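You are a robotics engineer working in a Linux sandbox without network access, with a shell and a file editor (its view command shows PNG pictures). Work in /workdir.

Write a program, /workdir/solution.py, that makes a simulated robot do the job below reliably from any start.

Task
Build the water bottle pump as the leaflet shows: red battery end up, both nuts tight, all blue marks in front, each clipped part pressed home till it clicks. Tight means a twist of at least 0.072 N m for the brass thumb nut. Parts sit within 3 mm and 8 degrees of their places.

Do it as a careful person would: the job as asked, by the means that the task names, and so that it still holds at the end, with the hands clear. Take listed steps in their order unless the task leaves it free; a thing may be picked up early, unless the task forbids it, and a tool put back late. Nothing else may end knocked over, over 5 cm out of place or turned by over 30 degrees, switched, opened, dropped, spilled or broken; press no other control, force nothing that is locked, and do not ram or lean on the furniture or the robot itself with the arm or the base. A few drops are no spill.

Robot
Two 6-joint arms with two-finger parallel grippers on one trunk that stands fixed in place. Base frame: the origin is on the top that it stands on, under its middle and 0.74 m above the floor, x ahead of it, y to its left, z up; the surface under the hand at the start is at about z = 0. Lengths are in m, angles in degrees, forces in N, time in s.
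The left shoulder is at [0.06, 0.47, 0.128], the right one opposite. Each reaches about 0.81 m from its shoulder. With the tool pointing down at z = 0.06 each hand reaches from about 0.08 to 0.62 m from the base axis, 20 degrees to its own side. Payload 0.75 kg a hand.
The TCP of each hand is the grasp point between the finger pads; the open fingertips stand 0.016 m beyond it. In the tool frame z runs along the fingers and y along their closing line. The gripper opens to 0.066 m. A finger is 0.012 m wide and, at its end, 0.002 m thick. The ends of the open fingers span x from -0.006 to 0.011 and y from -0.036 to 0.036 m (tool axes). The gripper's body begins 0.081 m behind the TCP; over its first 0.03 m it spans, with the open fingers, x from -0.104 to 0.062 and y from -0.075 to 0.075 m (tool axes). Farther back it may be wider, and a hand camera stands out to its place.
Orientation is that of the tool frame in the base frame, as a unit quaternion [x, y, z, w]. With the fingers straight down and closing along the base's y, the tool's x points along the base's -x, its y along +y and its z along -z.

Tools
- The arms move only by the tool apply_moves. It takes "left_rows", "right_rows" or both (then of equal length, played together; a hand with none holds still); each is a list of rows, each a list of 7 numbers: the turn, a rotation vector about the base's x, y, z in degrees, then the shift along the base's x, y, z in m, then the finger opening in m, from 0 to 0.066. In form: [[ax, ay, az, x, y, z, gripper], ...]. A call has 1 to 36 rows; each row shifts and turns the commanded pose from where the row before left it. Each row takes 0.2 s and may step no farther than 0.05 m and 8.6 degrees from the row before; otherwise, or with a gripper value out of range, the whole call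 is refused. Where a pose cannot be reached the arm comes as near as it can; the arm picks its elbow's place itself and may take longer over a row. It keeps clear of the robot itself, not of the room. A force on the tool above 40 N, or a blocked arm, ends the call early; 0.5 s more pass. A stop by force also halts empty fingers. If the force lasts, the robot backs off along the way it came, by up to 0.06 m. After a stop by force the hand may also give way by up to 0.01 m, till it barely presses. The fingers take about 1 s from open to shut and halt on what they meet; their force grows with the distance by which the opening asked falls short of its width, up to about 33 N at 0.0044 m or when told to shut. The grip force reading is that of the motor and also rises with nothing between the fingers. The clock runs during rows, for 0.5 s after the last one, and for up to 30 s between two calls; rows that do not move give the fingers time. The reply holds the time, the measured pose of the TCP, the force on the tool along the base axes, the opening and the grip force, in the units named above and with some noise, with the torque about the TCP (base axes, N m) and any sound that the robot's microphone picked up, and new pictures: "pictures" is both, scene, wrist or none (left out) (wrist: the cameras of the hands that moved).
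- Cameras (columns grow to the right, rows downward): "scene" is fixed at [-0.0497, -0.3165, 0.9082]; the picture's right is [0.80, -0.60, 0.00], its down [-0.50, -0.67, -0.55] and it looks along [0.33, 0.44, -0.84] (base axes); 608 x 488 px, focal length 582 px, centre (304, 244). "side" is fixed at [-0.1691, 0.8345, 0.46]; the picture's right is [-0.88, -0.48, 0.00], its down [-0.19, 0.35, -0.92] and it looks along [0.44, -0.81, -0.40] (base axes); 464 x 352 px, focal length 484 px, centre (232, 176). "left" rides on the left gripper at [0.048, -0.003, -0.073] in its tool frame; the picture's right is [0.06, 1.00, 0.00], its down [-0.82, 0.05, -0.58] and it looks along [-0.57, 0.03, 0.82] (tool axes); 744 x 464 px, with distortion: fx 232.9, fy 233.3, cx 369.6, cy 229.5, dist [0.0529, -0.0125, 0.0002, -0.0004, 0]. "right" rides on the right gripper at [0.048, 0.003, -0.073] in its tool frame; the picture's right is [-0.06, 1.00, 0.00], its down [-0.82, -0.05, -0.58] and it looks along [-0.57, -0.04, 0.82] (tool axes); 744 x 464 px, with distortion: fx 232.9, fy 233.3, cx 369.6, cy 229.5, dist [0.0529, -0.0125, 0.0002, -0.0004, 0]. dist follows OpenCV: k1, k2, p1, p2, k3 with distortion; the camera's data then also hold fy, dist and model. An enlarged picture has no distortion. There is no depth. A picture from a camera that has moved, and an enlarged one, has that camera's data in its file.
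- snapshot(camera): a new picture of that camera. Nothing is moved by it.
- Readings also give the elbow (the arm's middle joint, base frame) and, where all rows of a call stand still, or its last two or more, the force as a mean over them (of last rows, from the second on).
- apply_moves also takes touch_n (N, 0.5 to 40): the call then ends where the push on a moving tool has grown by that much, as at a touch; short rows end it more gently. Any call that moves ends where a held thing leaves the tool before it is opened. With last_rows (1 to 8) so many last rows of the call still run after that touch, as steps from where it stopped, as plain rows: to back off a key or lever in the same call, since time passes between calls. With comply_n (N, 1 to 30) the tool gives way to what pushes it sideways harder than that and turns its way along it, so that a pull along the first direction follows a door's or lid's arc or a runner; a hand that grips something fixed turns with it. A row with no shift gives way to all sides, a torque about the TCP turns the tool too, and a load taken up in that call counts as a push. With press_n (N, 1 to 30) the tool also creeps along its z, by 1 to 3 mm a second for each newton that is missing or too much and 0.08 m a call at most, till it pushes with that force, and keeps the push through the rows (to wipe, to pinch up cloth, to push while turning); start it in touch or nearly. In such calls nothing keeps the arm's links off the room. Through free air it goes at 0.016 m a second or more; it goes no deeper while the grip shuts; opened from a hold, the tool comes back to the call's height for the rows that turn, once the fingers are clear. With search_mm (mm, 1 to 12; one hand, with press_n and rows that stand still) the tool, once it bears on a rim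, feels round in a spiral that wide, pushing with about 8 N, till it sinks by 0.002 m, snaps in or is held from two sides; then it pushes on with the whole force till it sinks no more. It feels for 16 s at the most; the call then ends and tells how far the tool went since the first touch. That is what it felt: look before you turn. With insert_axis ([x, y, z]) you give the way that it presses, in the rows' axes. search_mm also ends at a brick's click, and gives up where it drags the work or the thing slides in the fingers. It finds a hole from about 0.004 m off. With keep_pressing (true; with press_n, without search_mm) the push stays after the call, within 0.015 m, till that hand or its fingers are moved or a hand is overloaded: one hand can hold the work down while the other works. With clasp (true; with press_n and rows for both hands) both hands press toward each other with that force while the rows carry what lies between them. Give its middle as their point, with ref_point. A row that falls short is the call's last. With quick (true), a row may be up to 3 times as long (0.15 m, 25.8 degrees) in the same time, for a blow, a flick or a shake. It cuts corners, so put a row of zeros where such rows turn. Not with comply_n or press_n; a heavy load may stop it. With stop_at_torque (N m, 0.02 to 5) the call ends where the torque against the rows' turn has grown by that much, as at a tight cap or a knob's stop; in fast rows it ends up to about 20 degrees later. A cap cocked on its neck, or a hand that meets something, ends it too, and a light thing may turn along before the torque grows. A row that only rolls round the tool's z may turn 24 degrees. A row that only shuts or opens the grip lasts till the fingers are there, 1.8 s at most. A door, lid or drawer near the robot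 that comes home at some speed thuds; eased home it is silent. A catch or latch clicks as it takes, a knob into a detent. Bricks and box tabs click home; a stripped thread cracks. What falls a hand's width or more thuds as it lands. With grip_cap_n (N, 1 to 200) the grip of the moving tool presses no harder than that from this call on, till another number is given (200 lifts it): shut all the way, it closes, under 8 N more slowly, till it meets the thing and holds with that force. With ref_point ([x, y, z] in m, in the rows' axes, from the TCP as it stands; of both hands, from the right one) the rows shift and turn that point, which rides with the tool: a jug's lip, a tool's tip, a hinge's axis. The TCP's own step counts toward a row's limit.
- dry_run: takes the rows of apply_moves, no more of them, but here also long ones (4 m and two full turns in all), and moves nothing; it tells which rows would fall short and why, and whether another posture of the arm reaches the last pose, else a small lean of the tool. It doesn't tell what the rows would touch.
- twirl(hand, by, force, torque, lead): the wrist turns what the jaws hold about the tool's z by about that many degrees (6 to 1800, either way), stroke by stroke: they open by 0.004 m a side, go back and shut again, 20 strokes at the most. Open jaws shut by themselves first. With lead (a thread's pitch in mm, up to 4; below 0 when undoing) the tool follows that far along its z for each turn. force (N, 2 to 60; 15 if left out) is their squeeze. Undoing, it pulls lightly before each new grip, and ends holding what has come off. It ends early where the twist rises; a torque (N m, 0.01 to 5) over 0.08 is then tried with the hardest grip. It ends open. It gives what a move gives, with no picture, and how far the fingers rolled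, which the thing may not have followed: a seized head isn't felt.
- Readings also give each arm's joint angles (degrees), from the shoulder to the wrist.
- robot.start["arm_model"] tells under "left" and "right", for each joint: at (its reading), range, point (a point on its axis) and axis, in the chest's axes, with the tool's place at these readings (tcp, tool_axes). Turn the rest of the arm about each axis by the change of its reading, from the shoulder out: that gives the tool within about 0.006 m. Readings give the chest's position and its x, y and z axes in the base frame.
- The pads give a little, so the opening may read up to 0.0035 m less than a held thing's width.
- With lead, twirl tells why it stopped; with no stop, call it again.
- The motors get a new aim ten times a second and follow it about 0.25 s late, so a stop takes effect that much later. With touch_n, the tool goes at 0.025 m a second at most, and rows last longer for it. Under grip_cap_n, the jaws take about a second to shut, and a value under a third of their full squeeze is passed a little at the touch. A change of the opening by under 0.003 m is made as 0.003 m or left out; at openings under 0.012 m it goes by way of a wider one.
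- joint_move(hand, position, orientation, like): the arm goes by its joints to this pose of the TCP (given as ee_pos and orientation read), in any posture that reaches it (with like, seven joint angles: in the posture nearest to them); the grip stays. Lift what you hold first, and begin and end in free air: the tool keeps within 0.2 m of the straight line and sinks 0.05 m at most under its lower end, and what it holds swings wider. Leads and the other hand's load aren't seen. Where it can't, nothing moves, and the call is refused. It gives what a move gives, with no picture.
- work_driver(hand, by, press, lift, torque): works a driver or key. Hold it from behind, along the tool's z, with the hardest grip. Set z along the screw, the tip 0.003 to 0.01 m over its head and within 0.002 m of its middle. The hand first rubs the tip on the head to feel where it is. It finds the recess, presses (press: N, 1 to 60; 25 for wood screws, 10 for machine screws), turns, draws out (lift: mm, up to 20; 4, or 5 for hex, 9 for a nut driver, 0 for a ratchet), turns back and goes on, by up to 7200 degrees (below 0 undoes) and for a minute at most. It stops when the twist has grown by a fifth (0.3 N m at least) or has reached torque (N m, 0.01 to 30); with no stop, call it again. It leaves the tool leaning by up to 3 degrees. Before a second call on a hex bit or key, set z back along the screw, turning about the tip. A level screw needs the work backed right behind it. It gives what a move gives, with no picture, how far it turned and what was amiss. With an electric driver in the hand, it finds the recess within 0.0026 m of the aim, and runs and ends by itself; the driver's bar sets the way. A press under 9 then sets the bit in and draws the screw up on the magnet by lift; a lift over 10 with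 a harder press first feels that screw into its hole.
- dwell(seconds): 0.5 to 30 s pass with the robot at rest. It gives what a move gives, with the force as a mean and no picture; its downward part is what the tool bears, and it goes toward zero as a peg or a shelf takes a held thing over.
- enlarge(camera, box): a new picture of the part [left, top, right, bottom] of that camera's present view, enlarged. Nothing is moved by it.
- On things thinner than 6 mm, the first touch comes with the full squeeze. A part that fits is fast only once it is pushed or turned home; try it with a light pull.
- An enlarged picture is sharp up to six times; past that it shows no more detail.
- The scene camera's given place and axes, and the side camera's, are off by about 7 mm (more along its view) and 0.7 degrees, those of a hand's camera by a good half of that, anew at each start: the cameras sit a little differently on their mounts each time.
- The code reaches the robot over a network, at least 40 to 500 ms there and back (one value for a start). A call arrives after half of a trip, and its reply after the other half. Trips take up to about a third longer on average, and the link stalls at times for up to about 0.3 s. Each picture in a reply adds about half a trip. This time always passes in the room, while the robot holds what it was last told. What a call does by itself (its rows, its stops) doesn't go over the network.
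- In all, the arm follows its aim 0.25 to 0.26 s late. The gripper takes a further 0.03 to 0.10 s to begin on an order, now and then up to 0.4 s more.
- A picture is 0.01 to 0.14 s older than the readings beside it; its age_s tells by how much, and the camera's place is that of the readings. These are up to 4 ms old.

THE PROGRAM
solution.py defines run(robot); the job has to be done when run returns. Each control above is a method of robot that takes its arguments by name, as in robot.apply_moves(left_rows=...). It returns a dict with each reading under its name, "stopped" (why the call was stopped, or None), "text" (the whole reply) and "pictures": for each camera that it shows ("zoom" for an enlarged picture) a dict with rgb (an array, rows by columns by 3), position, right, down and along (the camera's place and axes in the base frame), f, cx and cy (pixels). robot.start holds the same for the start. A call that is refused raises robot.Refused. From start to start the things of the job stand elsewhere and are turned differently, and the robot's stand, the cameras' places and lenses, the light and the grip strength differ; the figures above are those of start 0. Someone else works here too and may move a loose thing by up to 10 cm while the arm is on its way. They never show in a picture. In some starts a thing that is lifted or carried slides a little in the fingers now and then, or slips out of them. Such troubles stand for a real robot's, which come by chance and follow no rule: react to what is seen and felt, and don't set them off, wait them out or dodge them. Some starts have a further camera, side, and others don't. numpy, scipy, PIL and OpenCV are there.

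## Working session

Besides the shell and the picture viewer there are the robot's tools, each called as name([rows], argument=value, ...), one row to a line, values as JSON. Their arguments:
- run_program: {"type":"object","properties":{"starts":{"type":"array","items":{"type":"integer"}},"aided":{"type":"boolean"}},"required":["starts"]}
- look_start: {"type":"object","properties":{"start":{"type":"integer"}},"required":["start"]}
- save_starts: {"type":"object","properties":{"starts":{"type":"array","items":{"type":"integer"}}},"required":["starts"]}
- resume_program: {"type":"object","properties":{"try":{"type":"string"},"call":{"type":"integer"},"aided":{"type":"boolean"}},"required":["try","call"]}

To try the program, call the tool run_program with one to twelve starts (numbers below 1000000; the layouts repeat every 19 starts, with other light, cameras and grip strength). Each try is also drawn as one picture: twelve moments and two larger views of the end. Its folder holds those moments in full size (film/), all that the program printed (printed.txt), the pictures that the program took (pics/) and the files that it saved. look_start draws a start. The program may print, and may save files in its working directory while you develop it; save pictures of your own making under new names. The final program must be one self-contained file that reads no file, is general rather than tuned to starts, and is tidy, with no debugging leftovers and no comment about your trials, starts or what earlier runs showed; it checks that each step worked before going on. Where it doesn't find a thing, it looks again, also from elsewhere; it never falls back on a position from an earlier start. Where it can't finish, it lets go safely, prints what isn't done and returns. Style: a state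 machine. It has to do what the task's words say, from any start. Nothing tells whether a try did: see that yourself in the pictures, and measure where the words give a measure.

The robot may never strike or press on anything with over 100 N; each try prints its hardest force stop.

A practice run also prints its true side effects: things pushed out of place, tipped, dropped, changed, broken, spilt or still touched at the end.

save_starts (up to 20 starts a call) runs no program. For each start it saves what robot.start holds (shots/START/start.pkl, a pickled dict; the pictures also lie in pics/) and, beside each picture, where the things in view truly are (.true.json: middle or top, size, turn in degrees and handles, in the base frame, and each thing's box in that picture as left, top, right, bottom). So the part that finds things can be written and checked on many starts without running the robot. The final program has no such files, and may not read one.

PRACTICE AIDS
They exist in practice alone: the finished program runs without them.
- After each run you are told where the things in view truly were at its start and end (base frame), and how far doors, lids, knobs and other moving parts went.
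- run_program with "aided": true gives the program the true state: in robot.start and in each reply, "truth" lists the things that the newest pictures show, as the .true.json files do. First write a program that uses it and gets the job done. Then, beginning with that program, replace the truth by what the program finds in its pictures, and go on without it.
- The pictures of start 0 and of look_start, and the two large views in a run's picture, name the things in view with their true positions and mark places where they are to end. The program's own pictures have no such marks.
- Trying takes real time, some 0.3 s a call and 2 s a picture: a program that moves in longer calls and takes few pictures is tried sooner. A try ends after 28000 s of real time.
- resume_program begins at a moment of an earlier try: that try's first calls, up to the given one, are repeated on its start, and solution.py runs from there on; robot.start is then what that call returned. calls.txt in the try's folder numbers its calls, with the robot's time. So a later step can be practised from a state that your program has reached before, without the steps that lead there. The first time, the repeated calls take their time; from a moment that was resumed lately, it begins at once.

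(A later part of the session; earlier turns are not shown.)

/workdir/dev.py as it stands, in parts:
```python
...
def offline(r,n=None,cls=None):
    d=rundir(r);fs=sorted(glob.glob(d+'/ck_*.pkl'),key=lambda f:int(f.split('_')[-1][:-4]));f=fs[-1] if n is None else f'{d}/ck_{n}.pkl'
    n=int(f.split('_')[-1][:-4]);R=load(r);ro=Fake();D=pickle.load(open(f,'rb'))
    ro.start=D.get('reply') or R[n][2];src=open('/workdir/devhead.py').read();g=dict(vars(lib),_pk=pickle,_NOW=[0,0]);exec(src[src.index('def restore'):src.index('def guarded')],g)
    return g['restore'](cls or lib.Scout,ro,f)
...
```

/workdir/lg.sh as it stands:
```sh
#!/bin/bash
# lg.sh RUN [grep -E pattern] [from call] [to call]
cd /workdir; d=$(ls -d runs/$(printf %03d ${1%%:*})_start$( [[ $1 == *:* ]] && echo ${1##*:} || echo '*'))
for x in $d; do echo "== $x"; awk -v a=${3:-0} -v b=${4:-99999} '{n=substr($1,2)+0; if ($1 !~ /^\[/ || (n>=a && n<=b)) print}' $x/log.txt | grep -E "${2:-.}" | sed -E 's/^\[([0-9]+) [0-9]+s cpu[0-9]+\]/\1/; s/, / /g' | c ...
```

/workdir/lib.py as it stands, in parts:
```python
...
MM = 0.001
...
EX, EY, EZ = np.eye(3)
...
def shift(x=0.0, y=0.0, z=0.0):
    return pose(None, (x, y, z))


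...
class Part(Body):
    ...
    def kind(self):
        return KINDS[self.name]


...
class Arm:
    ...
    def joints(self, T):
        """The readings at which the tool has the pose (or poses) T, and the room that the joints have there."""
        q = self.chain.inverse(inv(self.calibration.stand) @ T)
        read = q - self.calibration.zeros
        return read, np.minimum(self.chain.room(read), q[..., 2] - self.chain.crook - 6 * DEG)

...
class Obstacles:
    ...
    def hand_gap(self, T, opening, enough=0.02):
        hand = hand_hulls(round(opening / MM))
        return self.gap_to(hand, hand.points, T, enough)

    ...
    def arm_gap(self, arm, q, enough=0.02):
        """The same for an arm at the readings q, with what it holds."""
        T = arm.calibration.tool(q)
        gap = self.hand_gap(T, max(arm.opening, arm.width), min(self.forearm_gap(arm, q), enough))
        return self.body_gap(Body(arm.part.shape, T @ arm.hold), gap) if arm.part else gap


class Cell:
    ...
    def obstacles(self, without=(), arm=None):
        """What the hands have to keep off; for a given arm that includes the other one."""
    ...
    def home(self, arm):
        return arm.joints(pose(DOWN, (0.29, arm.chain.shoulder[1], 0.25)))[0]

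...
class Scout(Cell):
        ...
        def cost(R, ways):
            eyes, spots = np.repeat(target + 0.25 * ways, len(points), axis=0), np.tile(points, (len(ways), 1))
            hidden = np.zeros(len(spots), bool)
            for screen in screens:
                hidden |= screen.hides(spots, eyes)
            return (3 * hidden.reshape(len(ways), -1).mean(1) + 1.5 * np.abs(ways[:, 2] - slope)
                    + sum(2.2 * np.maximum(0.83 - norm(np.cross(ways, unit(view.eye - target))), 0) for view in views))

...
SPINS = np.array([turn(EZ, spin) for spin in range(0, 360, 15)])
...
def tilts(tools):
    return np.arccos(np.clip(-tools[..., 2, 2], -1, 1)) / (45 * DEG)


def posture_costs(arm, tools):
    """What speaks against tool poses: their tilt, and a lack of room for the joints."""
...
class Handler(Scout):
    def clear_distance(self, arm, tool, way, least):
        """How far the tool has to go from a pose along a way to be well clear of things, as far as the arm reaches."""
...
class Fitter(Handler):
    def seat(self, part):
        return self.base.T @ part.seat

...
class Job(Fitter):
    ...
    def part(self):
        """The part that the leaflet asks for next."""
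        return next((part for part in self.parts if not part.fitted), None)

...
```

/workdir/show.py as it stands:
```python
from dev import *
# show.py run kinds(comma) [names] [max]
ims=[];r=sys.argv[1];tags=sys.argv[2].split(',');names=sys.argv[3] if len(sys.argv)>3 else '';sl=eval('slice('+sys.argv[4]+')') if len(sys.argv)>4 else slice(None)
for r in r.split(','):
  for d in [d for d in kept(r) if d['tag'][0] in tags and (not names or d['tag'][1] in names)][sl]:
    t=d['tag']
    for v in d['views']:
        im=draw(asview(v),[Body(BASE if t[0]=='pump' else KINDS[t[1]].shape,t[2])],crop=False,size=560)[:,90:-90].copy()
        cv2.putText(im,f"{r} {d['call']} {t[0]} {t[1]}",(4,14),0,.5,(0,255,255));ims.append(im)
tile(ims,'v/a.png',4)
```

run_program(starts=[19,20,21,23,24,25,26,27,28,29])

```text
start 19: the program ran to its end; ended at 628 s after 285 calls; force stops 0; side effects: none; picture: runs/024_start19/film.png
truly, at the start (base frame, m): red valve middle [0.343, 0.182, 0.017], turned -21.0 degrees; blue battery middle [0.297, 0.214, 0.042], turned 35.0 degrees; white spacer middle [0.31, 0.25, 0.043], turned -90.0 degrees; white spacer middle [0.31, 0.31, 0.043], turned -90.0 degrees; green circuit board middle [0.395, 0.25, 0.027], turned -90.0 degrees; blue lamp ring middle [0.327, -0.161, 0.013], turned -131.0 degrees; pump head middle [0.277, 0.409, 0.016], turned -47.0 degrees; pump motor middle [0.408, 0.338, 0.021], turned -145.0 degrees; brass thumb nut middle [0.24, -0.015, 0.014], turned -90.0 degrees; brass thumb nut middle [0.24, -0.07, 0.014], turned -90.0 degrees; black pump shell middle [0.437, -0.036, 0.038], turned 108.0 degrees; grey pump lid middle [0.312, -0.068, 0.022], turned -74.0 degrees; silver key middle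 [0.165, -0.171, 0.008], turned 10.0 degrees; steel spout middle [0.461, -0.191, 0.013], turned -1.0 degrees; pump base middle [0.345, 0.085, 0.067], turned -90.0 degrees; pump parts board middle [0.325, 0.085, 0.026], turned -90.0 degrees
truly, at the end (base frame, m): red valve middle [0.346, 0.095, 0.057], turned -64.0 degrees; blue battery middle [0.346, 0.069, 0.082], turned -157.0 degrees; white spacer middle [0.31, 0.25, 0.043], turned -90.0 degrees; white spacer middle [0.31, 0.31, 0.043], turned -90.0 degrees; green circuit board middle [0.395, 0.25, 0.027], turned -90.0 degrees; blue lamp ring middle [0.327, -0.161, 0.013], turned -131.0 degrees; pump head middle [0.346, 0.096, 0.067], turned 126.0 degrees; pump motor middle [0.408, 0.337, 0.021], turned -145.0 degrees; brass thumb nut middle [0.24, -0.015, 0.014], turned -90.0 degrees; brass thumb nut middle [0.24, -0.07, 0.014], turned -90.0 degrees; black pump shell middle [0.437, -0.036, 0.038], turned 108.0 degrees; grey pump lid middle [0.312, -0.068, 0.022], turned -74.0 degrees; silver key middle [0.165, -0.171, 0.008], turned 10.0 degrees; steel spout middle [0.461, -0.191, 0.013], turned -1.0 degrees; tea towel middle [0.291, 0.532, 0.02], its own corners [[0.404, 0.457, 0.029], [0.404, 0.606, 0.005], [0.19, 0.606, 0.005], [0.182, 0.461, 0.024]], 25% lying open; white towel tub middle [0.293, 0.53, 0.025], turned -90.0 degrees
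Not finished (the left arm has no clear way). Not fitted: head, motor, spacer, spacer, circuit, nut, nut, shell, lid, spout, ring, key

start 20: the program ran to its end; ended at 581 s after 257 calls; force stops 0; side effects: none; picture: runs/024_start20/film.png
truly, at the start (base frame, m): red valve middle [0.258, 0.033, 0.017], turned 173.0 degrees; blue battery middle [0.3, 0.205, 0.042], turned 109.0 degrees; white spacer middle [0.31, 0.25, 0.043], turned -90.0 degrees; white spacer middle [0.31, 0.31, 0.043], turned -90.0 degrees; green circuit board middle [0.395, 0.25, 0.027], turned -90.0 degrees; blue lamp ring middle [0.354, -0.236, 0.009], turned 103.0 degrees; pump head middle [0.203, 0.235, 0.02], turned -34.0 degrees; pump motor middle [0.422, 0.345, 0.021], turned -33.0 degrees; brass thumb nut middle [0.269, -0.051, 0.014], turned 146.0 degrees; brass thumb nut middle [0.256, -0.093, 0.014], turned -54.0 degrees; black pump shell middle [0.453, 0.046, 0.038], turned 82.0 degrees; grey pump lid middle [0.32, -0.05, 0.022], turned -90.0 degrees; silver key middle [0.279, -0.147, 0.017], turned -37.0 degrees; steel spout middle [0.465, -0.122, 0.013], turned -98.0 degrees; pump base middle [0.345, 0.085, 0.067], turned -90.0 degrees; pump parts board middle [0.325, 0.085, 0.026], turned -90.0 degrees
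truly, at the end (base frame, m): red valve middle [0.346, 0.096, 0.057], turned -81.0 degrees; blue battery middle [0.346, 0.069, 0.082], turned -106.0 degrees; white spacer middle [0.31, 0.25, 0.043], turned -90.0 degrees; white spacer middle [0.31, 0.31, 0.043], turned -90.0 degrees; green circuit board middle [0.395, 0.25, 0.027], turned -90.0 degrees; blue lamp ring middle [0.354, -0.236, 0.009], turned 103.0 degrees; pump head middle [0.345, 0.096, 0.067], turned 122.0 degrees; pump motor middle [0.422, 0.344, 0.021], turned -90.0 degrees; brass thumb nut middle [0.269, -0.051, 0.014], turned 146.0 degrees; brass thumb nut middle [0.256, -0.093, 0.014], turned -54.0 degrees; black pump shell middle [0.453, 0.046, 0.038], turned 82.0 degrees; grey pump lid middle [0.32, -0.05, 0.022], turned -90.0 degrees; silver key middle [0.279, -0.147, 0.017], turned -38.0 degrees; steel spout middle [0.465, -0.122, 0.013], turned -98.0 degrees; tea towel middle [0.291, 0.532, 0.02], its own corners [[0.404, 0.457, 0.029], [0.404, 0.606, 0.005], [0.19, 0.606, 0.005], [0.182, 0.461, 0.024]], 25% lying open; white towel tub middle [0.293, 0.53, 0.025], turned -90.0 degrees
Not finished (the left arm has no clear way). Not fitted: head, motor, spacer, spacer, circuit, nut, nut, shell, lid, spout, ring, key

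start 21: the program ran to its end; ended at 518 s after 248 calls; force stops 0; side effects: none; picture: runs/024_start21/film.png
truly, at the start (base frame, m): red valve middle [0.284, 0.089, 0.017], turned -16.0 degrees; blue battery middle [0.296, 0.21, 0.042], turned -47.0 degrees; white spacer middle [0.31, 0.25, 0.043], turned -90.0 degrees; white spacer middle [0.31, 0.31, 0.043], turned -90.0 degrees; green circuit board middle [0.395, 0.25, 0.027], turned -90.0 degrees; blue lamp ring middle [0.352, -0.177, 0.013], turned 150.0 degrees; pump head middle [0.253, 0.183, 0.02], turned 93.0 degrees; pump motor middle [0.231, 0.431, 0.012], turned -140.0 degrees; brass thumb nut middle [0.24, -0.015, 0.014], turned -90.0 degrees; brass thumb nut middle [0.238, -0.114, 0.014], turned -102.0 degrees; black pump shell middle [0.447, -0.019, 0.038], turned -28.0 degrees; grey pump lid middle [0.32, -0.05, 0.022], turned -90.0 degrees; silver key middle [0.167, -0.127, 0.008], turned 61.0 degrees; steel spout middle [0.469, -0.115, 0.011], turned 142.0 degrees; pump base middle [0.345, 0.085, 0.067], turned -90.0 degrees; pump parts board middle [0.325, 0.085, 0.026], turned -90.0 degrees
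truly, at the end (base frame, m): red valve middle [0.345, 0.095, 0.057], turned 76.0 degrees; blue battery middle [0.345, 0.069, 0.082], turned 119.0 degrees; white spacer middle [0.31, 0.25, 0.043], turned -90.0 degrees; white spacer middle [0.31, 0.31, 0.043], turned -90.0 degrees; green circuit board middle [0.395, 0.25, 0.027], turned -90.0 degrees; blue lamp ring middle [0.352, -0.177, 0.013], turned 150.0 degrees; pump head middle [0.346, 0.095, 0.067], turned -99.0 degrees; pump motor middle [0.231, 0.431, 0.012], turned -140.0 degrees; brass thumb nut middle [0.24, -0.015, 0.014], turned -90.0 degrees; brass thumb nut middle [0.238, -0.114, 0.014], turned -102.0 degrees; black pump shell middle [0.447, -0.019, 0.038], turned -28.0 degrees; grey pump lid middle [0.32, -0.05, 0.022], turned -90.0 degrees; silver key middle [0.167, -0.127, 0.008], turned 61.0 degrees; steel spout middle [0.469, -0.115, 0.011], turned 142.0 degrees; tea towel middle [0.291, 0.532, 0.02], its own corners [[0.404, 0.457, 0.029], [0.404, 0.606, 0.005], [0.19, 0.606, 0.005], [0.182, 0.461, 0.024]], 25% lying open; white towel tub middle [0.293, 0.53, 0.025], turned -90.0 degrees
Not finished (the left arm has no clear way). Not fitted: head, motor, spacer, spacer, circuit, nut, nut, shell, lid, spout, ring, key

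start 23: the program ran to its end; ended at 535 s after 252 calls; force stops 0; side effects: none; picture: runs/024_start23/film.png
truly, at the start (base frame, m): red valve middle [0.255, 0.166, 0.017], turned -104.0 degrees; blue battery middle [0.3, 0.105, 0.042], turned 1.0 degrees; white spacer middle [0.31, 0.2, 0.043], turned -90.0 degrees; white spacer middle [0.31, 0.26, 0.043], turned -90.0 degrees; green circuit board middle [0.395, 0.2, 0.027], turned -90.0 degrees; blue lamp ring middle [0.346, -0.314, 0.004], turned 107.0 degrees; pump head middle [0.256, 0.098, 0.02], turned -8.0 degrees; pump motor middle [0.236, 0.004, 0.021], turned 103.0 degrees; brass thumb nut middle [0.24, -0.065, 0.014], turned -90.0 degrees; brass thumb nut middle [0.243, -0.146, 0.014], turned 136.0 degrees; black pump shell middle [0.435, 0.079, 0.038], turned 84.0 degrees; grey pump lid middle [0.32, -0.1, 0.022], turned -90.0 degrees; silver key middle [0.289, -0.191, 0.017], turned -52.0 degrees; steel spout middle [0.464, -0.089, 0.014], turned -129.0 degrees; pump base middle [0.345, 0.035, 0.067], turned -90.0 degrees; pump parts board middle [0.325, 0.035, 0.026], turned -90.0 degrees
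truly, at the end (base frame, m): red valve middle [0.346, 0.045, 0.057], turned -137.0 degrees; blue battery middle [0.346, 0.019, 0.082], turned 32.0 degrees; white spacer middle [0.31, 0.2, 0.043], turned -90.0 degrees; white spacer middle [0.31, 0.26, 0.043], turned -90.0 degrees; green circuit board middle [0.395, 0.2, 0.027], turned -90.0 degrees; blue lamp ring middle [0.346, -0.314, 0.004], turned 107.0 degrees; pump head middle [0.345, 0.046, 0.067], turned -97.0 degrees; pump motor middle [0.237, 0.005, 0.021], turned 48.0 degrees; brass thumb nut middle [0.24, -0.065, 0.014], turned -90.0 degrees; brass thumb nut middle [0.243, -0.146, 0.014], turned 136.0 degrees; black pump shell middle [0.435, 0.079, 0.038], turned 84.0 degrees; grey pump lid middle [0.32, -0.1, 0.022], turned -90.0 degrees; silver key middle [0.289, -0.191, 0.017], turned -52.0 degrees; steel spout middle [0.464, -0.09, 0.014], turned -129.0 degrees; tea towel middle [0.291, 0.482, 0.02], its own corners [[0.404, 0.407, 0.029], [0.404, 0.556, 0.005], [0.19, 0.556, 0.005], [0.182, 0.411, 0.024]], 25% lying open; white towel tub middle [0.293, 0.48, 0.025], turned -90.0 degrees
Not finished (the left arm has no clear way). Not fitted: head, motor, spacer, spacer, circuit, nut, nut, shell, lid, spout, ring, key

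start 24: the program ran to its end; ended at 554 s after 247 calls; force stops 0; side effects: none; picture: runs/024_start24/film.png
truly, at the start (base frame, m): red valve middle [0.363, 0.371, 0.017], turned -19.0 degrees; blue battery middle [0.292, 0.212, 0.042], turned -64.0 degrees; white spacer middle [0.31, 0.25, 0.043], turned -90.0 degrees; white spacer middle [0.31, 0.31, 0.043], turned -90.0 degrees; green circuit board middle [0.395, 0.25, 0.027], turned -90.0 degrees; blue lamp ring middle [0.284, -0.13, 0.013], turned 31.0 degrees; pump head middle [0.246, 0.022, 0.02], turned -10.0 degrees; pump motor middle [0.284, 0.126, 0.021], turned -13.0 degrees; brass thumb nut middle [0.248, -0.044, 0.014], turned 90.0 degrees; brass thumb nut middle [0.233, -0.11, 0.014], turned 2.0 degrees; black pump shell middle [0.404, -0.034, 0.038], turned 83.0 degrees; grey pump lid middle [0.32, -0.05, 0.022], turned -90.0 degrees; silver key middle [0.309, -0.234, 0.007], turned -78.0 degrees; steel spout middle [0.434, -0.143, 0.015], turned 120.0 degrees; pump base middle [0.345, 0.085, 0.067], turned -90.0 degrees; pump parts board middle [0.325, 0.085, 0.026], turned -90.0 degrees
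truly, at the end (base frame, m): red valve middle [0.345, 0.095, 0.057], turned -105.0 degrees; blue battery middle [0.346, 0.068, 0.082], turned -78.0 degrees; white spacer middle [0.31, 0.25, 0.043], turned -90.0 degrees; white spacer middle [0.31, 0.31, 0.043], turned -90.0 degrees; green circuit board middle [0.395, 0.25, 0.027], turned -90.0 degrees; blue lamp ring middle [0.284, -0.13, 0.013], turned 31.0 degrees; pump head middle [0.345, 0.096, 0.067], turned -81.0 degrees; pump motor middle [0.285, 0.127, 0.021], turned 69.0 degrees; brass thumb nut middle [0.248, -0.044, 0.014], turned 90.0 degrees; brass thumb nut middle [0.233, -0.11, 0.014], turned 2.0 degrees; black pump shell middle [0.404, -0.034, 0.038], turned 83.0 degrees; grey pump lid middle [0.32, -0.05, 0.022], turned -90.0 degrees; silver key middle [0.309, -0.234, 0.007], turned -78.0 degrees; steel spout middle [0.435, -0.143, 0.015], turned 120.0 degrees; tea towel middle [0.291, 0.532, 0.02], its own corners [[0.404, 0.457, 0.029], [0.404, 0.606, 0.005], [0.19, 0.606, 0.005], [0.182, 0.461, 0.024]], 25% lying open; white towel tub middle [0.293, 0.53, 0.025], turned -90.0 degrees
Not finished (the left arm has no clear way). Not fitted: head, motor, spacer, spacer, circuit, nut, nut, shell, lid, spout, ring, key

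start 25: the program ran to its end; ended at 1844 s after 974 calls; force stops 0; side effects: none; picture: runs/024_start25/film.png
truly, at the start (base frame, m): red valve middle [0.202, 0.203, 0.017], turned 159.0 degrees; blue battery middle [0.334, 0.154, 0.042], turned 174.0 degrees; white spacer middle [0.31, 0.2, 0.043], turned -90.0 degrees; white spacer middle [0.31, 0.26, 0.043], turned -90.0 degrees; green circuit board middle [0.395, 0.2, 0.027], turned -90.0 degrees; blue lamp ring middle [0.185, -0.221, 0.011], turned 117.0 degrees; pump head middle [0.148, 0.351, 0.011], turned 178.0 degrees; pump motor middle [0.246, 0.0, 0.021], turned 163.0 degrees; brass thumb nut middle [0.247, -0.109, 0.014], turned 171.0 degrees; brass thumb nut middle [0.259, -0.173, 0.014], turned -152.0 degrees; black pump shell middle [0.448, -0.11, 0.038], turned 12.0 degrees; grey pump lid middle [0.32, -0.1, 0.022], turned -90.0 degrees; silver key middle [0.315, -0.269, 0.017], turned 114.0 degrees; steel spout middle [0.393, -0.203, 0.016], turned -166.0 degrees; pump base middle [0.345, 0.035, 0.067], turned -90.0 degrees; pump parts board middle [0.325, 0.035, 0.026], turned -90.0 degrees
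truly, at the end (base frame, m): red valve middle [0.346, 0.046, 0.057], turned 128.0 degrees; blue battery middle [0.345, 0.02, 0.082], turned 67.0 degrees; white spacer middle [0.346, 0.069, 0.082], turned -133.0 degrees; white spacer middle [0.345, 0.001, 0.082], turned 115.0 degrees; green circuit board middle [0.345, 0.034, 0.121], turned -91.0 degrees; blue lamp ring middle [0.345, 0.019, 0.153], turned -31.0 degrees; pump head middle [0.345, 0.046, 0.066], turned 58.0 degrees; pump motor middle [0.345, 0.046, 0.092], turned 84.0 degrees; brass thumb nut middle [0.345, 0.001, 0.123], turned 171.0 degrees; brass thumb nut middle [0.345, 0.069, 0.123], turned -147.0 degrees; black pump shell middle [0.345, 0.035, 0.09], turned -93.0 degrees; grey pump lid middle [0.345, 0.035, 0.145], turned -92.0 degrees; silver key middle [0.344, 0.019, 0.16], turned -131.0 degrees; steel spout middle [0.342, 0.094, 0.177], turned -82.0 degrees; tea towel middle [0.291, 0.482, 0.02], its own corners [[0.404, 0.407, 0.029], [0.404, 0.556, 0.005], [0.19, 0.556, 0.005], [0.182, 0.411, 0.024]], 25% lying open; white towel tub middle [0.293, 0.48, 0.025], turned -90.0 degrees

start 26: the program ran to its end; ended at 503 s after 252 calls; force stops 0; side effects: none; picture: runs/024_start26/film.png
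truly, at the start (base frame, m): red valve middle [0.404, 0.315, 0.017], turned 127.0 degrees; blue battery middle [0.29, 0.137, 0.042], turned -116.0 degrees; white spacer middle [0.31, 0.25, 0.043], turned -90.0 degrees; white spacer middle [0.31, 0.31, 0.043], turned -90.0 degrees; green circuit board middle [0.395, 0.25, 0.027], turned -90.0 degrees; blue lamp ring middle [0.323, -0.301, 0.004], turned 163.0 degrees; pump head middle [0.244, 0.074, 0.02], turned -178.0 degrees; pump motor middle [0.259, 0.244, 0.021], turned -21.0 degrees; brass thumb nut middle [0.24, -0.015, 0.014], turned -90.0 degrees; brass thumb nut middle [0.224, -0.076, 0.014], turned -135.0 degrees; black pump shell middle [0.456, 0.117, 0.038], turned -76.0 degrees; grey pump lid middle [0.32, -0.05, 0.022], turned -90.0 degrees; silver key middle [0.198, -0.15, 0.017], turned -23.0 degrees; steel spout middle [0.468, -0.162, 0.01], turned -102.0 degrees; pump base middle [0.345, 0.085, 0.067], turned -90.0 degrees; pump parts board middle [0.325, 0.085, 0.026], turned -90.0 degrees
truly, at the end (base frame, m): red valve middle [0.346, 0.095, 0.057], turned 115.0 degrees; blue battery middle [0.346, 0.069, 0.082], turned 18.0 degrees; white spacer middle [0.31, 0.25, 0.043], turned -90.0 degrees; white spacer middle [0.31, 0.31, 0.043], turned -90.0 degrees; green circuit board middle [0.395, 0.25, 0.027], turned -90.0 degrees; blue lamp ring middle [0.323, -0.301, 0.004], turned 163.0 degrees; pump head middle [0.346, 0.095, 0.067], turned 91.0 degrees; pump motor middle [0.26, 0.243, 0.021], turned -69.0 degrees; brass thumb nut middle [0.24, -0.015, 0.014], turned -90.0 degrees; brass thumb nut middle [0.224, -0.076, 0.014], turned -135.0 degrees; black pump shell middle [0.456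, 0.117, 0.038], turned -76.0 degrees; grey pump lid middle [0.32, -0.05, 0.022], turned -90.0 degrees; silver key middle [0.198, -0.15, 0.017], turned -23.0 degrees; steel spout middle [0.468, -0.162, 0.01], turned -102.0 degrees; tea towel middle [0.291, 0.532, 0.02], its own corners [[0.404, 0.457, 0.029], [0.404, 0.606, 0.005], [0.19, 0.606, 0.005], [0.182, 0.461, 0.024]], 25% lying open; white towel tub middle [0.293, 0.53, 0.025], turned -90.0 degrees
Not finished (the left arm has no clear way). Not fitted: head, motor, spacer, spacer, circuit, nut, nut, shell, lid, spout, ring, key

start 27: the program ran to its end; ended at 506 s after 259 calls; force stops 0; side effects: none; picture: runs/024_start27/film.png
truly, at the start (base frame, m): red valve middle [0.338, 0.347, 0.017], turned 169.0 degrees; blue battery middle [0.31, 0.185, 0.042], turned -90.0 degrees; white spacer middle [0.31, 0.25, 0.043], turned -90.0 degrees; white spacer middle [0.31, 0.31, 0.043], turned -90.0 degrees; green circuit board middle [0.395, 0.25, 0.027], turned -90.0 degrees; blue lamp ring middle [0.329, -0.284, 0.004], turned -116.0 degrees; pump head middle [0.212, 0.357, 0.02], turned -80.0 degrees; pump motor middle [0.263, 0.163, 0.021], turned 134.0 degrees; brass thumb nut middle [0.24, -0.015, 0.014], turned -90.0 degrees; brass thumb nut middle [0.229, -0.092, 0.014], turned -170.0 degrees; black pump shell middle [0.442, 0.078, 0.038], turned 85.0 degrees; grey pump lid middle [0.32, -0.05, 0.022], turned -90.0 degrees; silver key middle [0.199, -0.136, 0.017], turned 47.0 degrees; steel spout middle [0.442, -0.095, 0.016], turned -150.0 degrees; tea towel middle [0.291, 0.532, 0.02], its own corners [[0.404, 0.457, 0.029], [0.404, 0.606, 0.005], [0.19, 0.606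, 0.005], [0.182, 0.461, 0.024]], 25% lying open; white towel tub middle [0.293, 0.53, 0.025], turned -90.0 degrees
truly, at the end (base frame, m): red valve middle [0.345, 0.096, 0.057], turned 50.0 degrees; blue battery middle [0.346, 0.069, 0.082], turned 45.0 degrees; white spacer middle [0.31, 0.25, 0.043], turned -90.0 degrees; white spacer middle [0.31, 0.31, 0.043], turned -90.0 degrees; green circuit board middle [0.395, 0.25, 0.027], turned -90.0 degrees; blue lamp ring middle [0.329, -0.284, 0.004], turned -116.0 degrees; pump head middle [0.345, 0.096, 0.067], turned 42.0 degrees; pump motor middle [0.264, 0.164, 0.021], turned 57.0 degrees; brass thumb nut middle [0.24, -0.015, 0.014], turned -90.0 degrees; brass thumb nut middle [0.229, -0.092, 0.014], turned -170.0 degrees; black pump shell middle [0.442, 0.078, 0.038], turned 85.0 degrees; grey pump lid middle [0.32, -0.05, 0.022], turned -90.0 degrees; silver key middle [0.199, -0.136, 0.017], turned 47.0 degrees; steel spout middle [0.442, -0.095, 0.015], turned -150.0 degrees; tea towel middle [0.291, 0.532, 0.02], its own corners [[0.404, 0.457, 0.029], [0.404, 0.606, 0.005], [0.19, 0.606, 0.005], [0.182, 0.461, 0.024]], 25% lying open; white towel tub middle [0.293, 0.53, 0.025], turned -90.0 degrees
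Not finished (the left arm has no clear way). Not fitted: head, motor, spacer, spacer, circuit, nut, nut, shell, lid, spout, ring, key

start 28: the program ran to its end; ended at 570 s after 262 calls; force stops 0; side effects: none; picture: runs/024_start28/film.png
truly, at the start (base frame, m): red valve middle [0.177, 0.25, 0.008], turned -149.0 degrees; blue battery middle [0.321, 0.109, 0.042], turned 141.0 degrees; white spacer middle [0.31, 0.2, 0.043], turned -90.0 degrees; white spacer middle [0.31, 0.26, 0.043], turned -90.0 degrees; green circuit board middle [0.395, 0.2, 0.027], turned -90.0 degrees; blue lamp ring middle [0.331, -0.219, 0.013], turned -88.0 degrees; pump head middle [0.261, 0.005, 0.02], turned 125.0 degrees; pump motor middle [0.364, 0.132, 0.021], turned 130.0 degrees; brass thumb nut middle [0.24, -0.065, 0.014], turned -90.0 degrees; brass thumb nut middle [0.25, -0.166, 0.014], turned -103.0 degrees; black pump shell middle [0.446, -0.096, 0.038], turned -176.0 degrees; grey pump lid middle [0.329, -0.1, 0.022], turned -94.0 degrees; silver key middle [0.315, -0.297, 0.008], turned 66.0 degrees; steel spout middle [0.481, -0.177, 0.011], turned 131.0 degrees; pump base middle [0.345, 0.035, 0.067], turned -90.0 degrees; pump parts board middle [0.325, 0.035, 0.026], turned -90.0 degrees
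truly, at the end (base frame, m): red valve middle [0.345, 0.046, 0.057], turned 30.0 degrees; blue battery middle [0.345, 0.019, 0.082], turned -70.0 degrees; white spacer middle [0.31, 0.2, 0.043], turned -90.0 degrees; white spacer middle [0.31, 0.26, 0.043], turned -90.0 degrees; green circuit board middle [0.395, 0.2, 0.027], turned -90.0 degrees; blue lamp ring middle [0.331, -0.219, 0.013], turned -88.0 degrees; pump head middle [0.345, 0.046, 0.067], turned 53.0 degrees; pump motor middle [0.364, 0.132, 0.021], turned 130.0 degrees; brass thumb nut middle [0.24, -0.065, 0.014], turned -90.0 degrees; brass thumb nut middle [0.25, -0.166, 0.014], turned -103.0 degrees; black pump shell middle [0.446, -0.096, 0.038], turned -176.0 degrees; grey pump lid middle [0.329, -0.1, 0.022], turned -94.0 degrees; silver key middle [0.315, -0.297, 0.008], turned 66.0 degrees; steel spout middle [0.481, -0.177, 0.011], turned 131.0 degrees; tea towel middle [0.291, 0.482, 0.02], its own corners [[0.404, 0.407, 0.029], [0.404, 0.556, 0.005], [0.19, 0.556, 0.005], [0.182, 0.411, 0.024]], 25% lying open; white towel tub middle [0.293, 0.48, 0.025], turned -90.0 degrees
Not finished (the left arm has no clear way). Not fitted: head, motor, spacer, spacer, circuit, nut, nut, shell, lid, spout, ring, key

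start 29: the program ran to its end; ended at 316 s after 156 calls; force stops 0; side effects: none; picture: runs/024_start29/film.png
truly, at the start (base frame, m): red valve middle [0.343, 0.157, 0.017], turned 37.0 degrees; blue battery middle [0.31, 0.185, 0.042], turned -90.0 degrees; white spacer middle [0.31, 0.25, 0.043], turned -90.0 degrees; white spacer middle [0.31, 0.31, 0.043], turned -90.0 degrees; green circuit board middle [0.395, 0.25, 0.027], turned -90.0 degrees; blue lamp ring middle [0.102, -0.135, 0.004], turned 158.0 degrees; pump head middle [0.302, 0.38, 0.02], turned 173.0 degrees; pump motor middle [0.257, 0.386, 0.021], turned 13.0 degrees; brass thumb nut middle [0.258, 0.003, 0.014], turned -179.0 degrees; brass thumb nut middle [0.239, -0.124, 0.014], turned -177.0 degrees; black pump shell middle [0.42, -0.071, 0.038], turned 25.0 degrees; grey pump lid middle [0.32, -0.05, 0.022], turned -90.0 degrees; silver key middle [0.277, -0.15, 0.017], turned 124.0 degrees; steel spout middle [0.382, -0.186, 0.016], turned 142.0 degrees; pump base middle [0.345, 0.085, 0.067], turned -90.0 degrees; pump parts board middle [0.325, 0.085, 0.026], turned -90.0 degrees
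truly, at the end (base frame, m): red valve middle [0.343, 0.157, 0.017], turned 37.0 degrees; blue battery middle [0.31, 0.185, 0.042], turned -90.0 degrees; white spacer middle [0.31, 0.25, 0.043], turned -90.0 degrees; white spacer middle [0.31, 0.31, 0.043], turned -90.0 degrees; green circuit board middle [0.395, 0.25, 0.027], turned -90.0 degrees; blue lamp ring middle [0.102, -0.135, 0.004], turned 158.0 degrees; pump head middle [0.302, 0.38, 0.02], turned 173.0 degrees; pump motor middle [0.257, 0.386, 0.021], turned 13.0 degrees; brass thumb nut middle [0.258, 0.003, 0.014], turned -179.0 degrees; brass thumb nut middle [0.239, -0.124, 0.014], turned -177.0 degrees; black pump shell middle [0.42, -0.071, 0.038], turned 25.0 degrees; grey pump lid middle [0.32, -0.05, 0.022], turned -90.0 degrees; silver key middle [0.277, -0.15, 0.017], turned 124.0 degrees; steel spout middle [0.382, -0.186, 0.016], turned 142.0 degrees; tea towel middle [0.291, 0.532, 0.02], its own corners [[0.404, 0.457, 0.029], [0.404, 0.606, 0.005], [0.19, 0.606, 0.005], [0.182, 0.461, 0.024]], 25% lying open; white towel tub middle [0.293, 0.53, 0.025], turned -90.0 degrees
Not finished (the valve has been moved). Not fitted: valve, battery, head, motor, spacer, spacer, circuit, nut, nut, shell, lid, spout, ring, key
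```

```bash
cd /workdir; W=150 ./lg.sh 24:24 . 195 | grep -vE "approach|dwell" | head -40; W=150 ./lg.sh 24:29 "TROUBLE|last look|inspect|plan" | head -12
```

```text
== runs/024_start24
195 TROUBLE the left arm has no clear way
195 STATE recovering head 
197 STATE checking head 
201 pump 0.696 1072 [-0.0 -0.01 0.0 0.09 0.22 -0.1] [0.0 0.0 0.67 0.24 -0.85 -0.14]
201 RESULT head 0.671 [0.17 -0.22 -0.01 0.5 0.12 0.58]
201 STATE clipping head 
202 TROUBLE the left arm has no clear way
202 STATE recovering head 
204 STATE checking head 
208 pump 0.769 1069 [0.01 -0.02 0.05 0.02 -0.03 -0.2] [0.0 0.0 0.68 0.34 -0.62 -0.1]
208 RESULT head 0.67 [0.02 -0.28 -0.01 0.54 0.07 0.52]
208 STATE clipping head 
209 TROUBLE the left arm has no clear way
209 STATE recovering head 
211 STATE checking head 
215 pump 0.773 1059 [-0.0 -0.02 0.03 0.06 -0.02 -0.04] [0.0 0.0 0.73 0.35 -0.65 -0.2]
215 RESULT head 0.677 [-0.1 -0.47 -0.0 0.62 0.05 0.39]
215 STATE clipping head 
216 TROUBLE the left arm has no clear way
216 STATE recovering head 
218 STATE checking head 
222 pump 0.746 1066 [0.04 -0.01 -0.02 0.01 0.08 -0.27] [0.0 0.0 0.76 0.42 -0.67 -0.04]
222 RESULT head 0.679 [0.05 -0.3 0.0 0.6 0.12 0.65]
222 STATE clipping head 
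223 TROUBLE the left arm has no clear way
223 STATE recovering head 
225 STATE checking head 
230 pump 0.759 1062 [0.0 -0.01 -0.07 -0.03 -0.05 0.15] [0.0 0.0 0.74 0.43 -0.59 -0.27]
230 RESULT head 0.688 [0.07 -0.04 0.01 0.37 0.05 0.43]
230 STATE clipping head 
231 TROUBLE the left arm has no clear way
231 STATE recovering head 
233 STATE checking head 
237 pump 0.686 1065 [-0.02 0.02 -0.01 -0.02 0.01 -0.31] [0.0 0.0 0.67 0.4 -0.65 0.15]
237 RESULT head 0.663 [-0.12 -0.24 -0.02 0.57 0.03 0.76]
237 STATE clipping head 
238 TROUBLE the left arm has no clear way
238 STATE recovering head 
240 STATE checking head 
== runs/024_start29
82 inspect valve 0.875 [0.88 0.88 0.88] [-0.18 -0.07 -0.3] [0.0 -0.0 1.0]
82 plan valve 0.685 l(34,16 t15@-46 x@134 p15 c0.0 o7.0) l(35,10 t15@-90 x@90 p15 c0.0 o3.0)
85 last look valve 0.0 [0.0 0.0 0.0 0.0 0.0 0.0]
85 TROUBLE the valve has been moved
92 inspect valve 0.888 [0.89 0.89 0.89] [-0.05 0.05 0.16] [0.0 -0.0 1.0]
92 plan valve 0.738 l(34,16 t15@-44 x@136 p15 c0.0 o4.5) l(35,10 t15@-90 x@90 p15 c0.0 o3.0)
95 last look valve 0.0 [0.0 0.0 0.0 0.0 0.0 0.0]
95 TROUBLE the valve has been moved
102 inspect valve 0.863 [0.87 0.87 0.87] [0.31 -0.1 -0.46] [0.0 -0.0 1.0]
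102 plan valve 0.753 l(34,16 t15@-45 x@135 p15 c0.0 o4.5) l(35,10 t15@-90 x@90 p15 c0.0 o3.0)
105 last look valve 0.0 [0.0 0.0 0.0 0.0 0.0 0.0]
```

```bash
cd /workdir && W=170 ./lg.sh 24:25 "TROUBLE|RESULT|sunk|gauge|snap$|plan .* [lr]\(.*\) [lr]\(.*\) [lr]\(.*\) " | grep -v held
```

```text
== runs/024_start25
98 gauge valve [1.0 0.5] 0.748 101 [0.41 0.43 0.0 -0.01 -0.34 -0.65] 13.7
109 sunk valve 0 -0.325
116 RESULT valve 0.695 [0.07 -1.2 -0.04 0.68 -0.24 -0.15]
139 gauge battery [1.0 0.83] 0.696 333 [0.09 -0.01 0.0 0.25 -0.11 -0.64] 16.6
151 sunk battery 0 0.502
158 RESULT battery 0.869 [0.03 -0.12 0.01 -0.01 0.37 0.48]
163 plan head 3.849 l(15,35 t40@105 x@105 p140 c0.0 o7.0) l(24,8 t50@-100 x@80 p140 c0.0 o7.0) l(24,7 t40@80 x@80 p50 c0.0 o7.0) l(24,13 t50@-15 x@165 p50 c0.0 o7.0) l(24
187 plan head 2.046 l(24,6 t40@80 x@80 p50 c0.0 o7.0) l(24,13 t50@-15 x@165 p50 c0.0 o7.0) l(24,13 t0@0 x@120 p0 c0.0 o7.0) l(35,6 t0@0 x@-89 p0 c0.0 o3.0)
232 gauge head [1.0 0.83] 0.629 257 [-0.25 -0.08 0.0 -0.42 0.3 0.47] 24.8
242 sunk head 0 0.355
245   press 16 [-0.52 0.42 -1.21] [1.3 -0.4 17.1] snap
252 RESULT head 0.716 [0.06 -0.15 0.02 -0.09 0.03 -0.52]
257 plan motor 2.813 l(25,1 t0@3 x@3 p90 c0.0 o7.0) l(24,12 t0@150 x@-120 p90 c0.0 o7.0) l(23,11 t45@60 x@-120 p45 c0.0 o7.0) l(35,6 t45@-90 x@-90 p45 c0.0 o3.0)
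274   sink 4.0 [0.41 -0.38 -1.13] [-0.4 -0.2 3.8] snap
275   sink 4.0 [0.49 -0.51 -1.14] [-1.3 2.4 9.0] snap
276   sink 6.5 [0.62 -0.81 -1.23] [-1.2 3.3 12.1] snap
303 gauge motor [1.0 0.79] 0.633 224 [0.18 1.8 -0.18 0.83 -0.42 -1.33] 22.5
310 sunk motor 0 1.482
313   press 16 [-1.29 1.75 -1.89] [-0.1 -2.2 16.5] snap
320 RESULT motor 0.749 [0.22 -0.15 0.02 0.22 0.21 -0.02]
342 gauge spacer [1.0 0.84] 0.649 258 [0.11 -0.42 0.0 0.48 -0.16 0.04] 10.8
362 sunk spacer 0 0.097
369 RESULT spacer 0.729 [0.08 -0.11 -0.0 0.4 -0.24 -0.28]
391 gauge spacer [1.0 0.85] 0.666 263 [-0.17 -0.08 -0.04 -1.02 0.18 -0.15] 10.5
411 sunk spacer 0 -0.224
419 RESULT spacer 0.584 [0.06 0.1 -1.39 0.43 0.06 0.21]
442 gauge circuit [1.0 0.83] 0.686 791 [-0.24 0.17 -0.13 -0.41 -0.39 -0.12] 39.3
453 sunk circuit 0 -0.181
460 RESULT circuit 0.519 [0.34 0.23 -0.1 0.79 0.94 0.17]
464 plan nut 1.413 r(26,-16 t0@93 x@-120 p0 c0.0 o7.0) r(17,-0 t0@0 x@150 p0 c0.0 o7.0) l(17,-0 t0@0 x@180 p0 c0.0 o7.0) l(35,8 t0@0 x@-180 p0 c0.0 o3.0)
508 gauge nut [1.0 0.87] 0.662 84 [-0.32 -0.49 0.01 -0.62 0.63 0.15] 13.0
515 sunk nut 0 3.579
523 RESULT nut 0.543 [-2.75 -1.15 0.01 0.23 0.63 4.75]
583 gauge nut [1.0 0.83] 0.54 83 [-0.8 -1.54 -0.0 -0.14 1.23 -0.03] 13.2
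594 sunk nut 0 3.618
602 RESULT nut 0.605 [0.13 -0.41 -0.01 0.67 -0.59 4.39]
641 plan shell 2.583 l(48,-4 t44@-78 x@-78 p46 c0.24 o7.0) l(20,2 t46@-120 x@60 p46 c0.24 o7.0) l(24,-0 t0@0 x@-30 p0 c0.0 o4.5) l(35,5 t0@0 x@-91 p0 c0.0 o3.0)
673 plan shell 3.215 r(24,-0 t30@149 x@-31 p150 c0.0 o4.5) r(30,8 t60@90 x@90 p150 c0.0 o4.5) l(30,16 t60@-90 x@-90 p30 c0.0 o4.5) l(35,5 t30@-91 x@89 p30 c0.0 o3.0)
690 gauge shell [1.0 0.85] 0.625 597 [0.75 -4.66 -0.17 1.45 0.81 -1.05] 56.4
710 gauge shell [1.0 0.83] 0.781 471 [-0.72 -0.31 -1.01 0.37 -0.43 -1.2] 56.4
727 sunk shell 0 0.867
737 RESULT shell 0.675 [-0.02 -0.01 -2.73 -0.35 0.13 1.19]
752   press 25 [0.53 -0.39 -0.27] [4.0 -4.8 24.7] snap
775 gauge lid [1.0 0.83] 0.524 610 [-0.25 0.03 -0.2 0.08 0.9 -0.46] 55.8
786 sunk lid 0 0.915
789   press 16 [-0.5 -0.91 -1.22] [-2.7 -2.1 14.4] snap
796 RESULT lid 0.551 [0.04 0.33 -0.04 -0.28 0.16 -0.43]
800 plan spout 2.15 r(37,-22 t12@6 x@105 p90 c0.0 o4.5) r(26,-1 t50@127 x@120 p90 c0.0 o7.0) l(24,2 t40@-60 x@-134 p0 c0.0 o7.0) l(35,7 t0@0 x@-92 p0 c0.0 o3.0)
817 gauge spout [1.0 0.84] 0.603 271 [-0.3 -0.61 -0.69 0.22 -0.14 -1.21] 13.5
836 gauge spout [1.0 0.66] 0.603 323 [0.45 1.47 -1.53 -0.93 0.17 -0.84] 5.8
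849 sunk spout 0 0.883
859 RESULT spout 0.48 [-1.62 -2.79 -1.03 0.61 0.47 1.19]
873   press 20 [-0.26 -0.08 -0.14] [2.6 -2.2 19.3] snap
896 gauge ring [1.0 0.83] 0.68 282 [-0.13 0.58 0.05 -0.6 -0.31 0.07] 30.7
911 sunk ring 0 0.442
918 RESULT ring 0.73 [-0.2 -0.44 -0.0 0.42 -0.66 -0.14]
940 gauge key [1.0 0.86] 0.452 148 [-0.0 -1.3 -0.02 0.32 0.59 -0.8] 22.1
950 sunk key 0 2.13
960 RESULT key 0.673 [-0.52 1.29 -0.0 -0.47 0.04 0.89]
972   press 14 [0.41 -0.7 0.56] [3.3 -5.3 16.0] snap
```

```bash
cd /workdir && export OMP_NUM_THREADS=1 OPENBLAS_NUM_THREADS=1; W=150 ./lg.sh 24:25 . 849 874 | grep -v "pump"; python3 - <<'EOF'
from dev import *
import lib
lib.trace=lambda *a:print(*a)
c=offline('24:24',201,lib.Job);part=c.part
tools=np.array([c.seat(part)@s@g.T for s in SPINS for g in part.kind.pushes]);ob=c.obstacles([part]);a=c.arms[0]
g=np.array([ob.hand_gap(T,.016,.003) for T in tools]);cost=posture_costs(a,tools)+5*tilts(tools)**2+np.exp(-g/MM)
for i in np.argsort(cost)[:5]:
    T=tools[i];print(i,cost[i],g[i]/MM,T[:3,0],T[:3,2],[round(ob.hand_gap(shift(z=h)@T,.016)/MM,1) for h in np.arange(0,.08,.01)])
a.opening=.016;T=tools[np.argmin(cost)];print(a.width,c.clear_distance(a,T,EZ,.028),c.obstacles(arm=a).arm_gap(a,a.q),a.T[:3,3],a.T[:3,0])
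EOF
```

```text
== runs/024_start25
849   sink 6.5 [0.39 0.5 0.88] [4.6 -6.3 4.9] 
849 sunk spout 0 0.883
849 STATE releasing spout 
850   press 6 [-0.99 1.0 0.1] [-1.7 2.1 3.4] 
851   press 11 [-0.79 0.7 -0.2] [-2.1 3.5 10.4] 
852   press 16 [-0.29 0.6 -0.6] [0.7 -1.7 16.9] 
854 STATE checking spout 
859 RESULT spout 0.48 [-1.62 -2.79 -1.03 0.61 0.47 1.19]
859 STATE clipping spout 
862   approach 28.0 [1.94 1.12 -1.07] [-0.1 0.28 0.02] [5.3 -6.8 2.9]
863   approach 20.0 [0.33 0.92 -0.17] [0.23 0.43 -0.02] [5.8 -7.3 3.0]
864   approach 14.0 [-0.15 -0.06 -0.47] [0.23 0.42 -0.06] [5.5 -7.5 2.5]
865   approach 9.5 [-0.23 0.35 -0.27] [0.23 0.42 -0.01] [5.1 -7.7 3.0]
866   approach 5.0 [0.08 -0.14 0.02] [0.24 0.41 -0.03] [5.6 -7.7 2.9]
867   sink 4.0 [0.31 -0.56 3.03] [4.6 -6.4 2.1] 
868   sink 4.0 [0.13 -0.11 1.53] [5.9 -6.8 2.8] 
869   sink 4.0 [0.28 -0.56 1.14] [4.3 -6.4 4.9] 
870   sink 6.5 [0.45 -0.92 1.16] [5.0 -5.9 5.1] 
871   press 8 [-0.61 0.75 0.84] [-2.2 4.1 5.7] 
872   press 14 [-0.58 0.85 0.56] [-1.6 3.3 13.7] 
873    > apply_moves {} None ["left joints allow a turn about the tool's z of: [310.0 -30.0]" 'heard: snap']
873   press 20 [-0.26 -0.08 -0.14] [2.6 -2.2 19.3] snap
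874 STATE going_on spout 
874 STATE locating ring 
19 0.07821148296812414 3.0 [ 0.01 -1.    0.  ] [ 0.  0. -1.] [np.float64(5.8), np.float64(7.2), np.float64(8.1), np.float64(8.1), np.float64(11.8), np.float64(16.2), 20.0, 20.0]
55 0.14233439534751582 1.9955159370749624 [-0.01  1.    0.  ] [ 0.  0. -1.] [np.float64(2.0), np.float64(3.6), np.float64(5.6), np.float64(9.1), np.float64(13.5), np.float64(16.8), np.float64(19.9), 20.0]
16 0.3075859569745523 1.1984522641125255 [-0.25 -0.97  0.  ] [ 0.  0. -1.] [np.float64(1.2), np.float64(2.8), np.float64(2.8), np.float64(6.6), np.float64(10.9), np.float64(15.3), np.float64(19.7), 20.0]
54 0.3150549506042158 3.0 [-0.01  0.98 -0.17] [ 0.   -0.17 -0.98] [np.float64(5.0), np.float64(6.4), np.float64(8.5), np.float64(10.8), np.float64(13.0), np.float64(15.7), 20.0, 20.0]
20 0.3263215563929824 3.0 [ 0.01 -0.98  0.17] [ 0.   -0.17 -0.98] [np.float64(7.7), np.float64(7.7), np.float64(7.7), np.float64(7.7), np.float64(8.6), np.float64(14.5), 20.0, 20.0]
0.0317 0.124 0.02 [0.29 0.47 0.25] [-1.    0.   -0.01]
```

```bash
cd /workdir && export OMP_NUM_THREADS=1 OPENBLAS_NUM_THREADS=1; python3 - <<'EOF'
from dev import *
import lib
lib.trace=lambda *a:print(*a)
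c=offline('24:24',201,lib.Job);part=c.part
tools=np.array([c.seat(part)@s@g.T for s in SPINS for g in part.kind.pushes]);a,b=c.arms;b.q=c.home(b)
a.opening=.016;T=tools[19];d=c.clear_distance(a,T,EZ,.028);ob=c.obstacles(arm=a)
print(d,np.array([ob.arm_gap(a,a.joints(shift(z=h)@T)[0])/MM for h in np.arange(0.02,.12,.008)]))
EOF
python3 show.py 24:25 result spout,ring,key
```

```text
0.028 [14.62 15.52 15.42 15.49 17.07 20.   20.   20.   20.   20.   20.   20.   20.  ]
```

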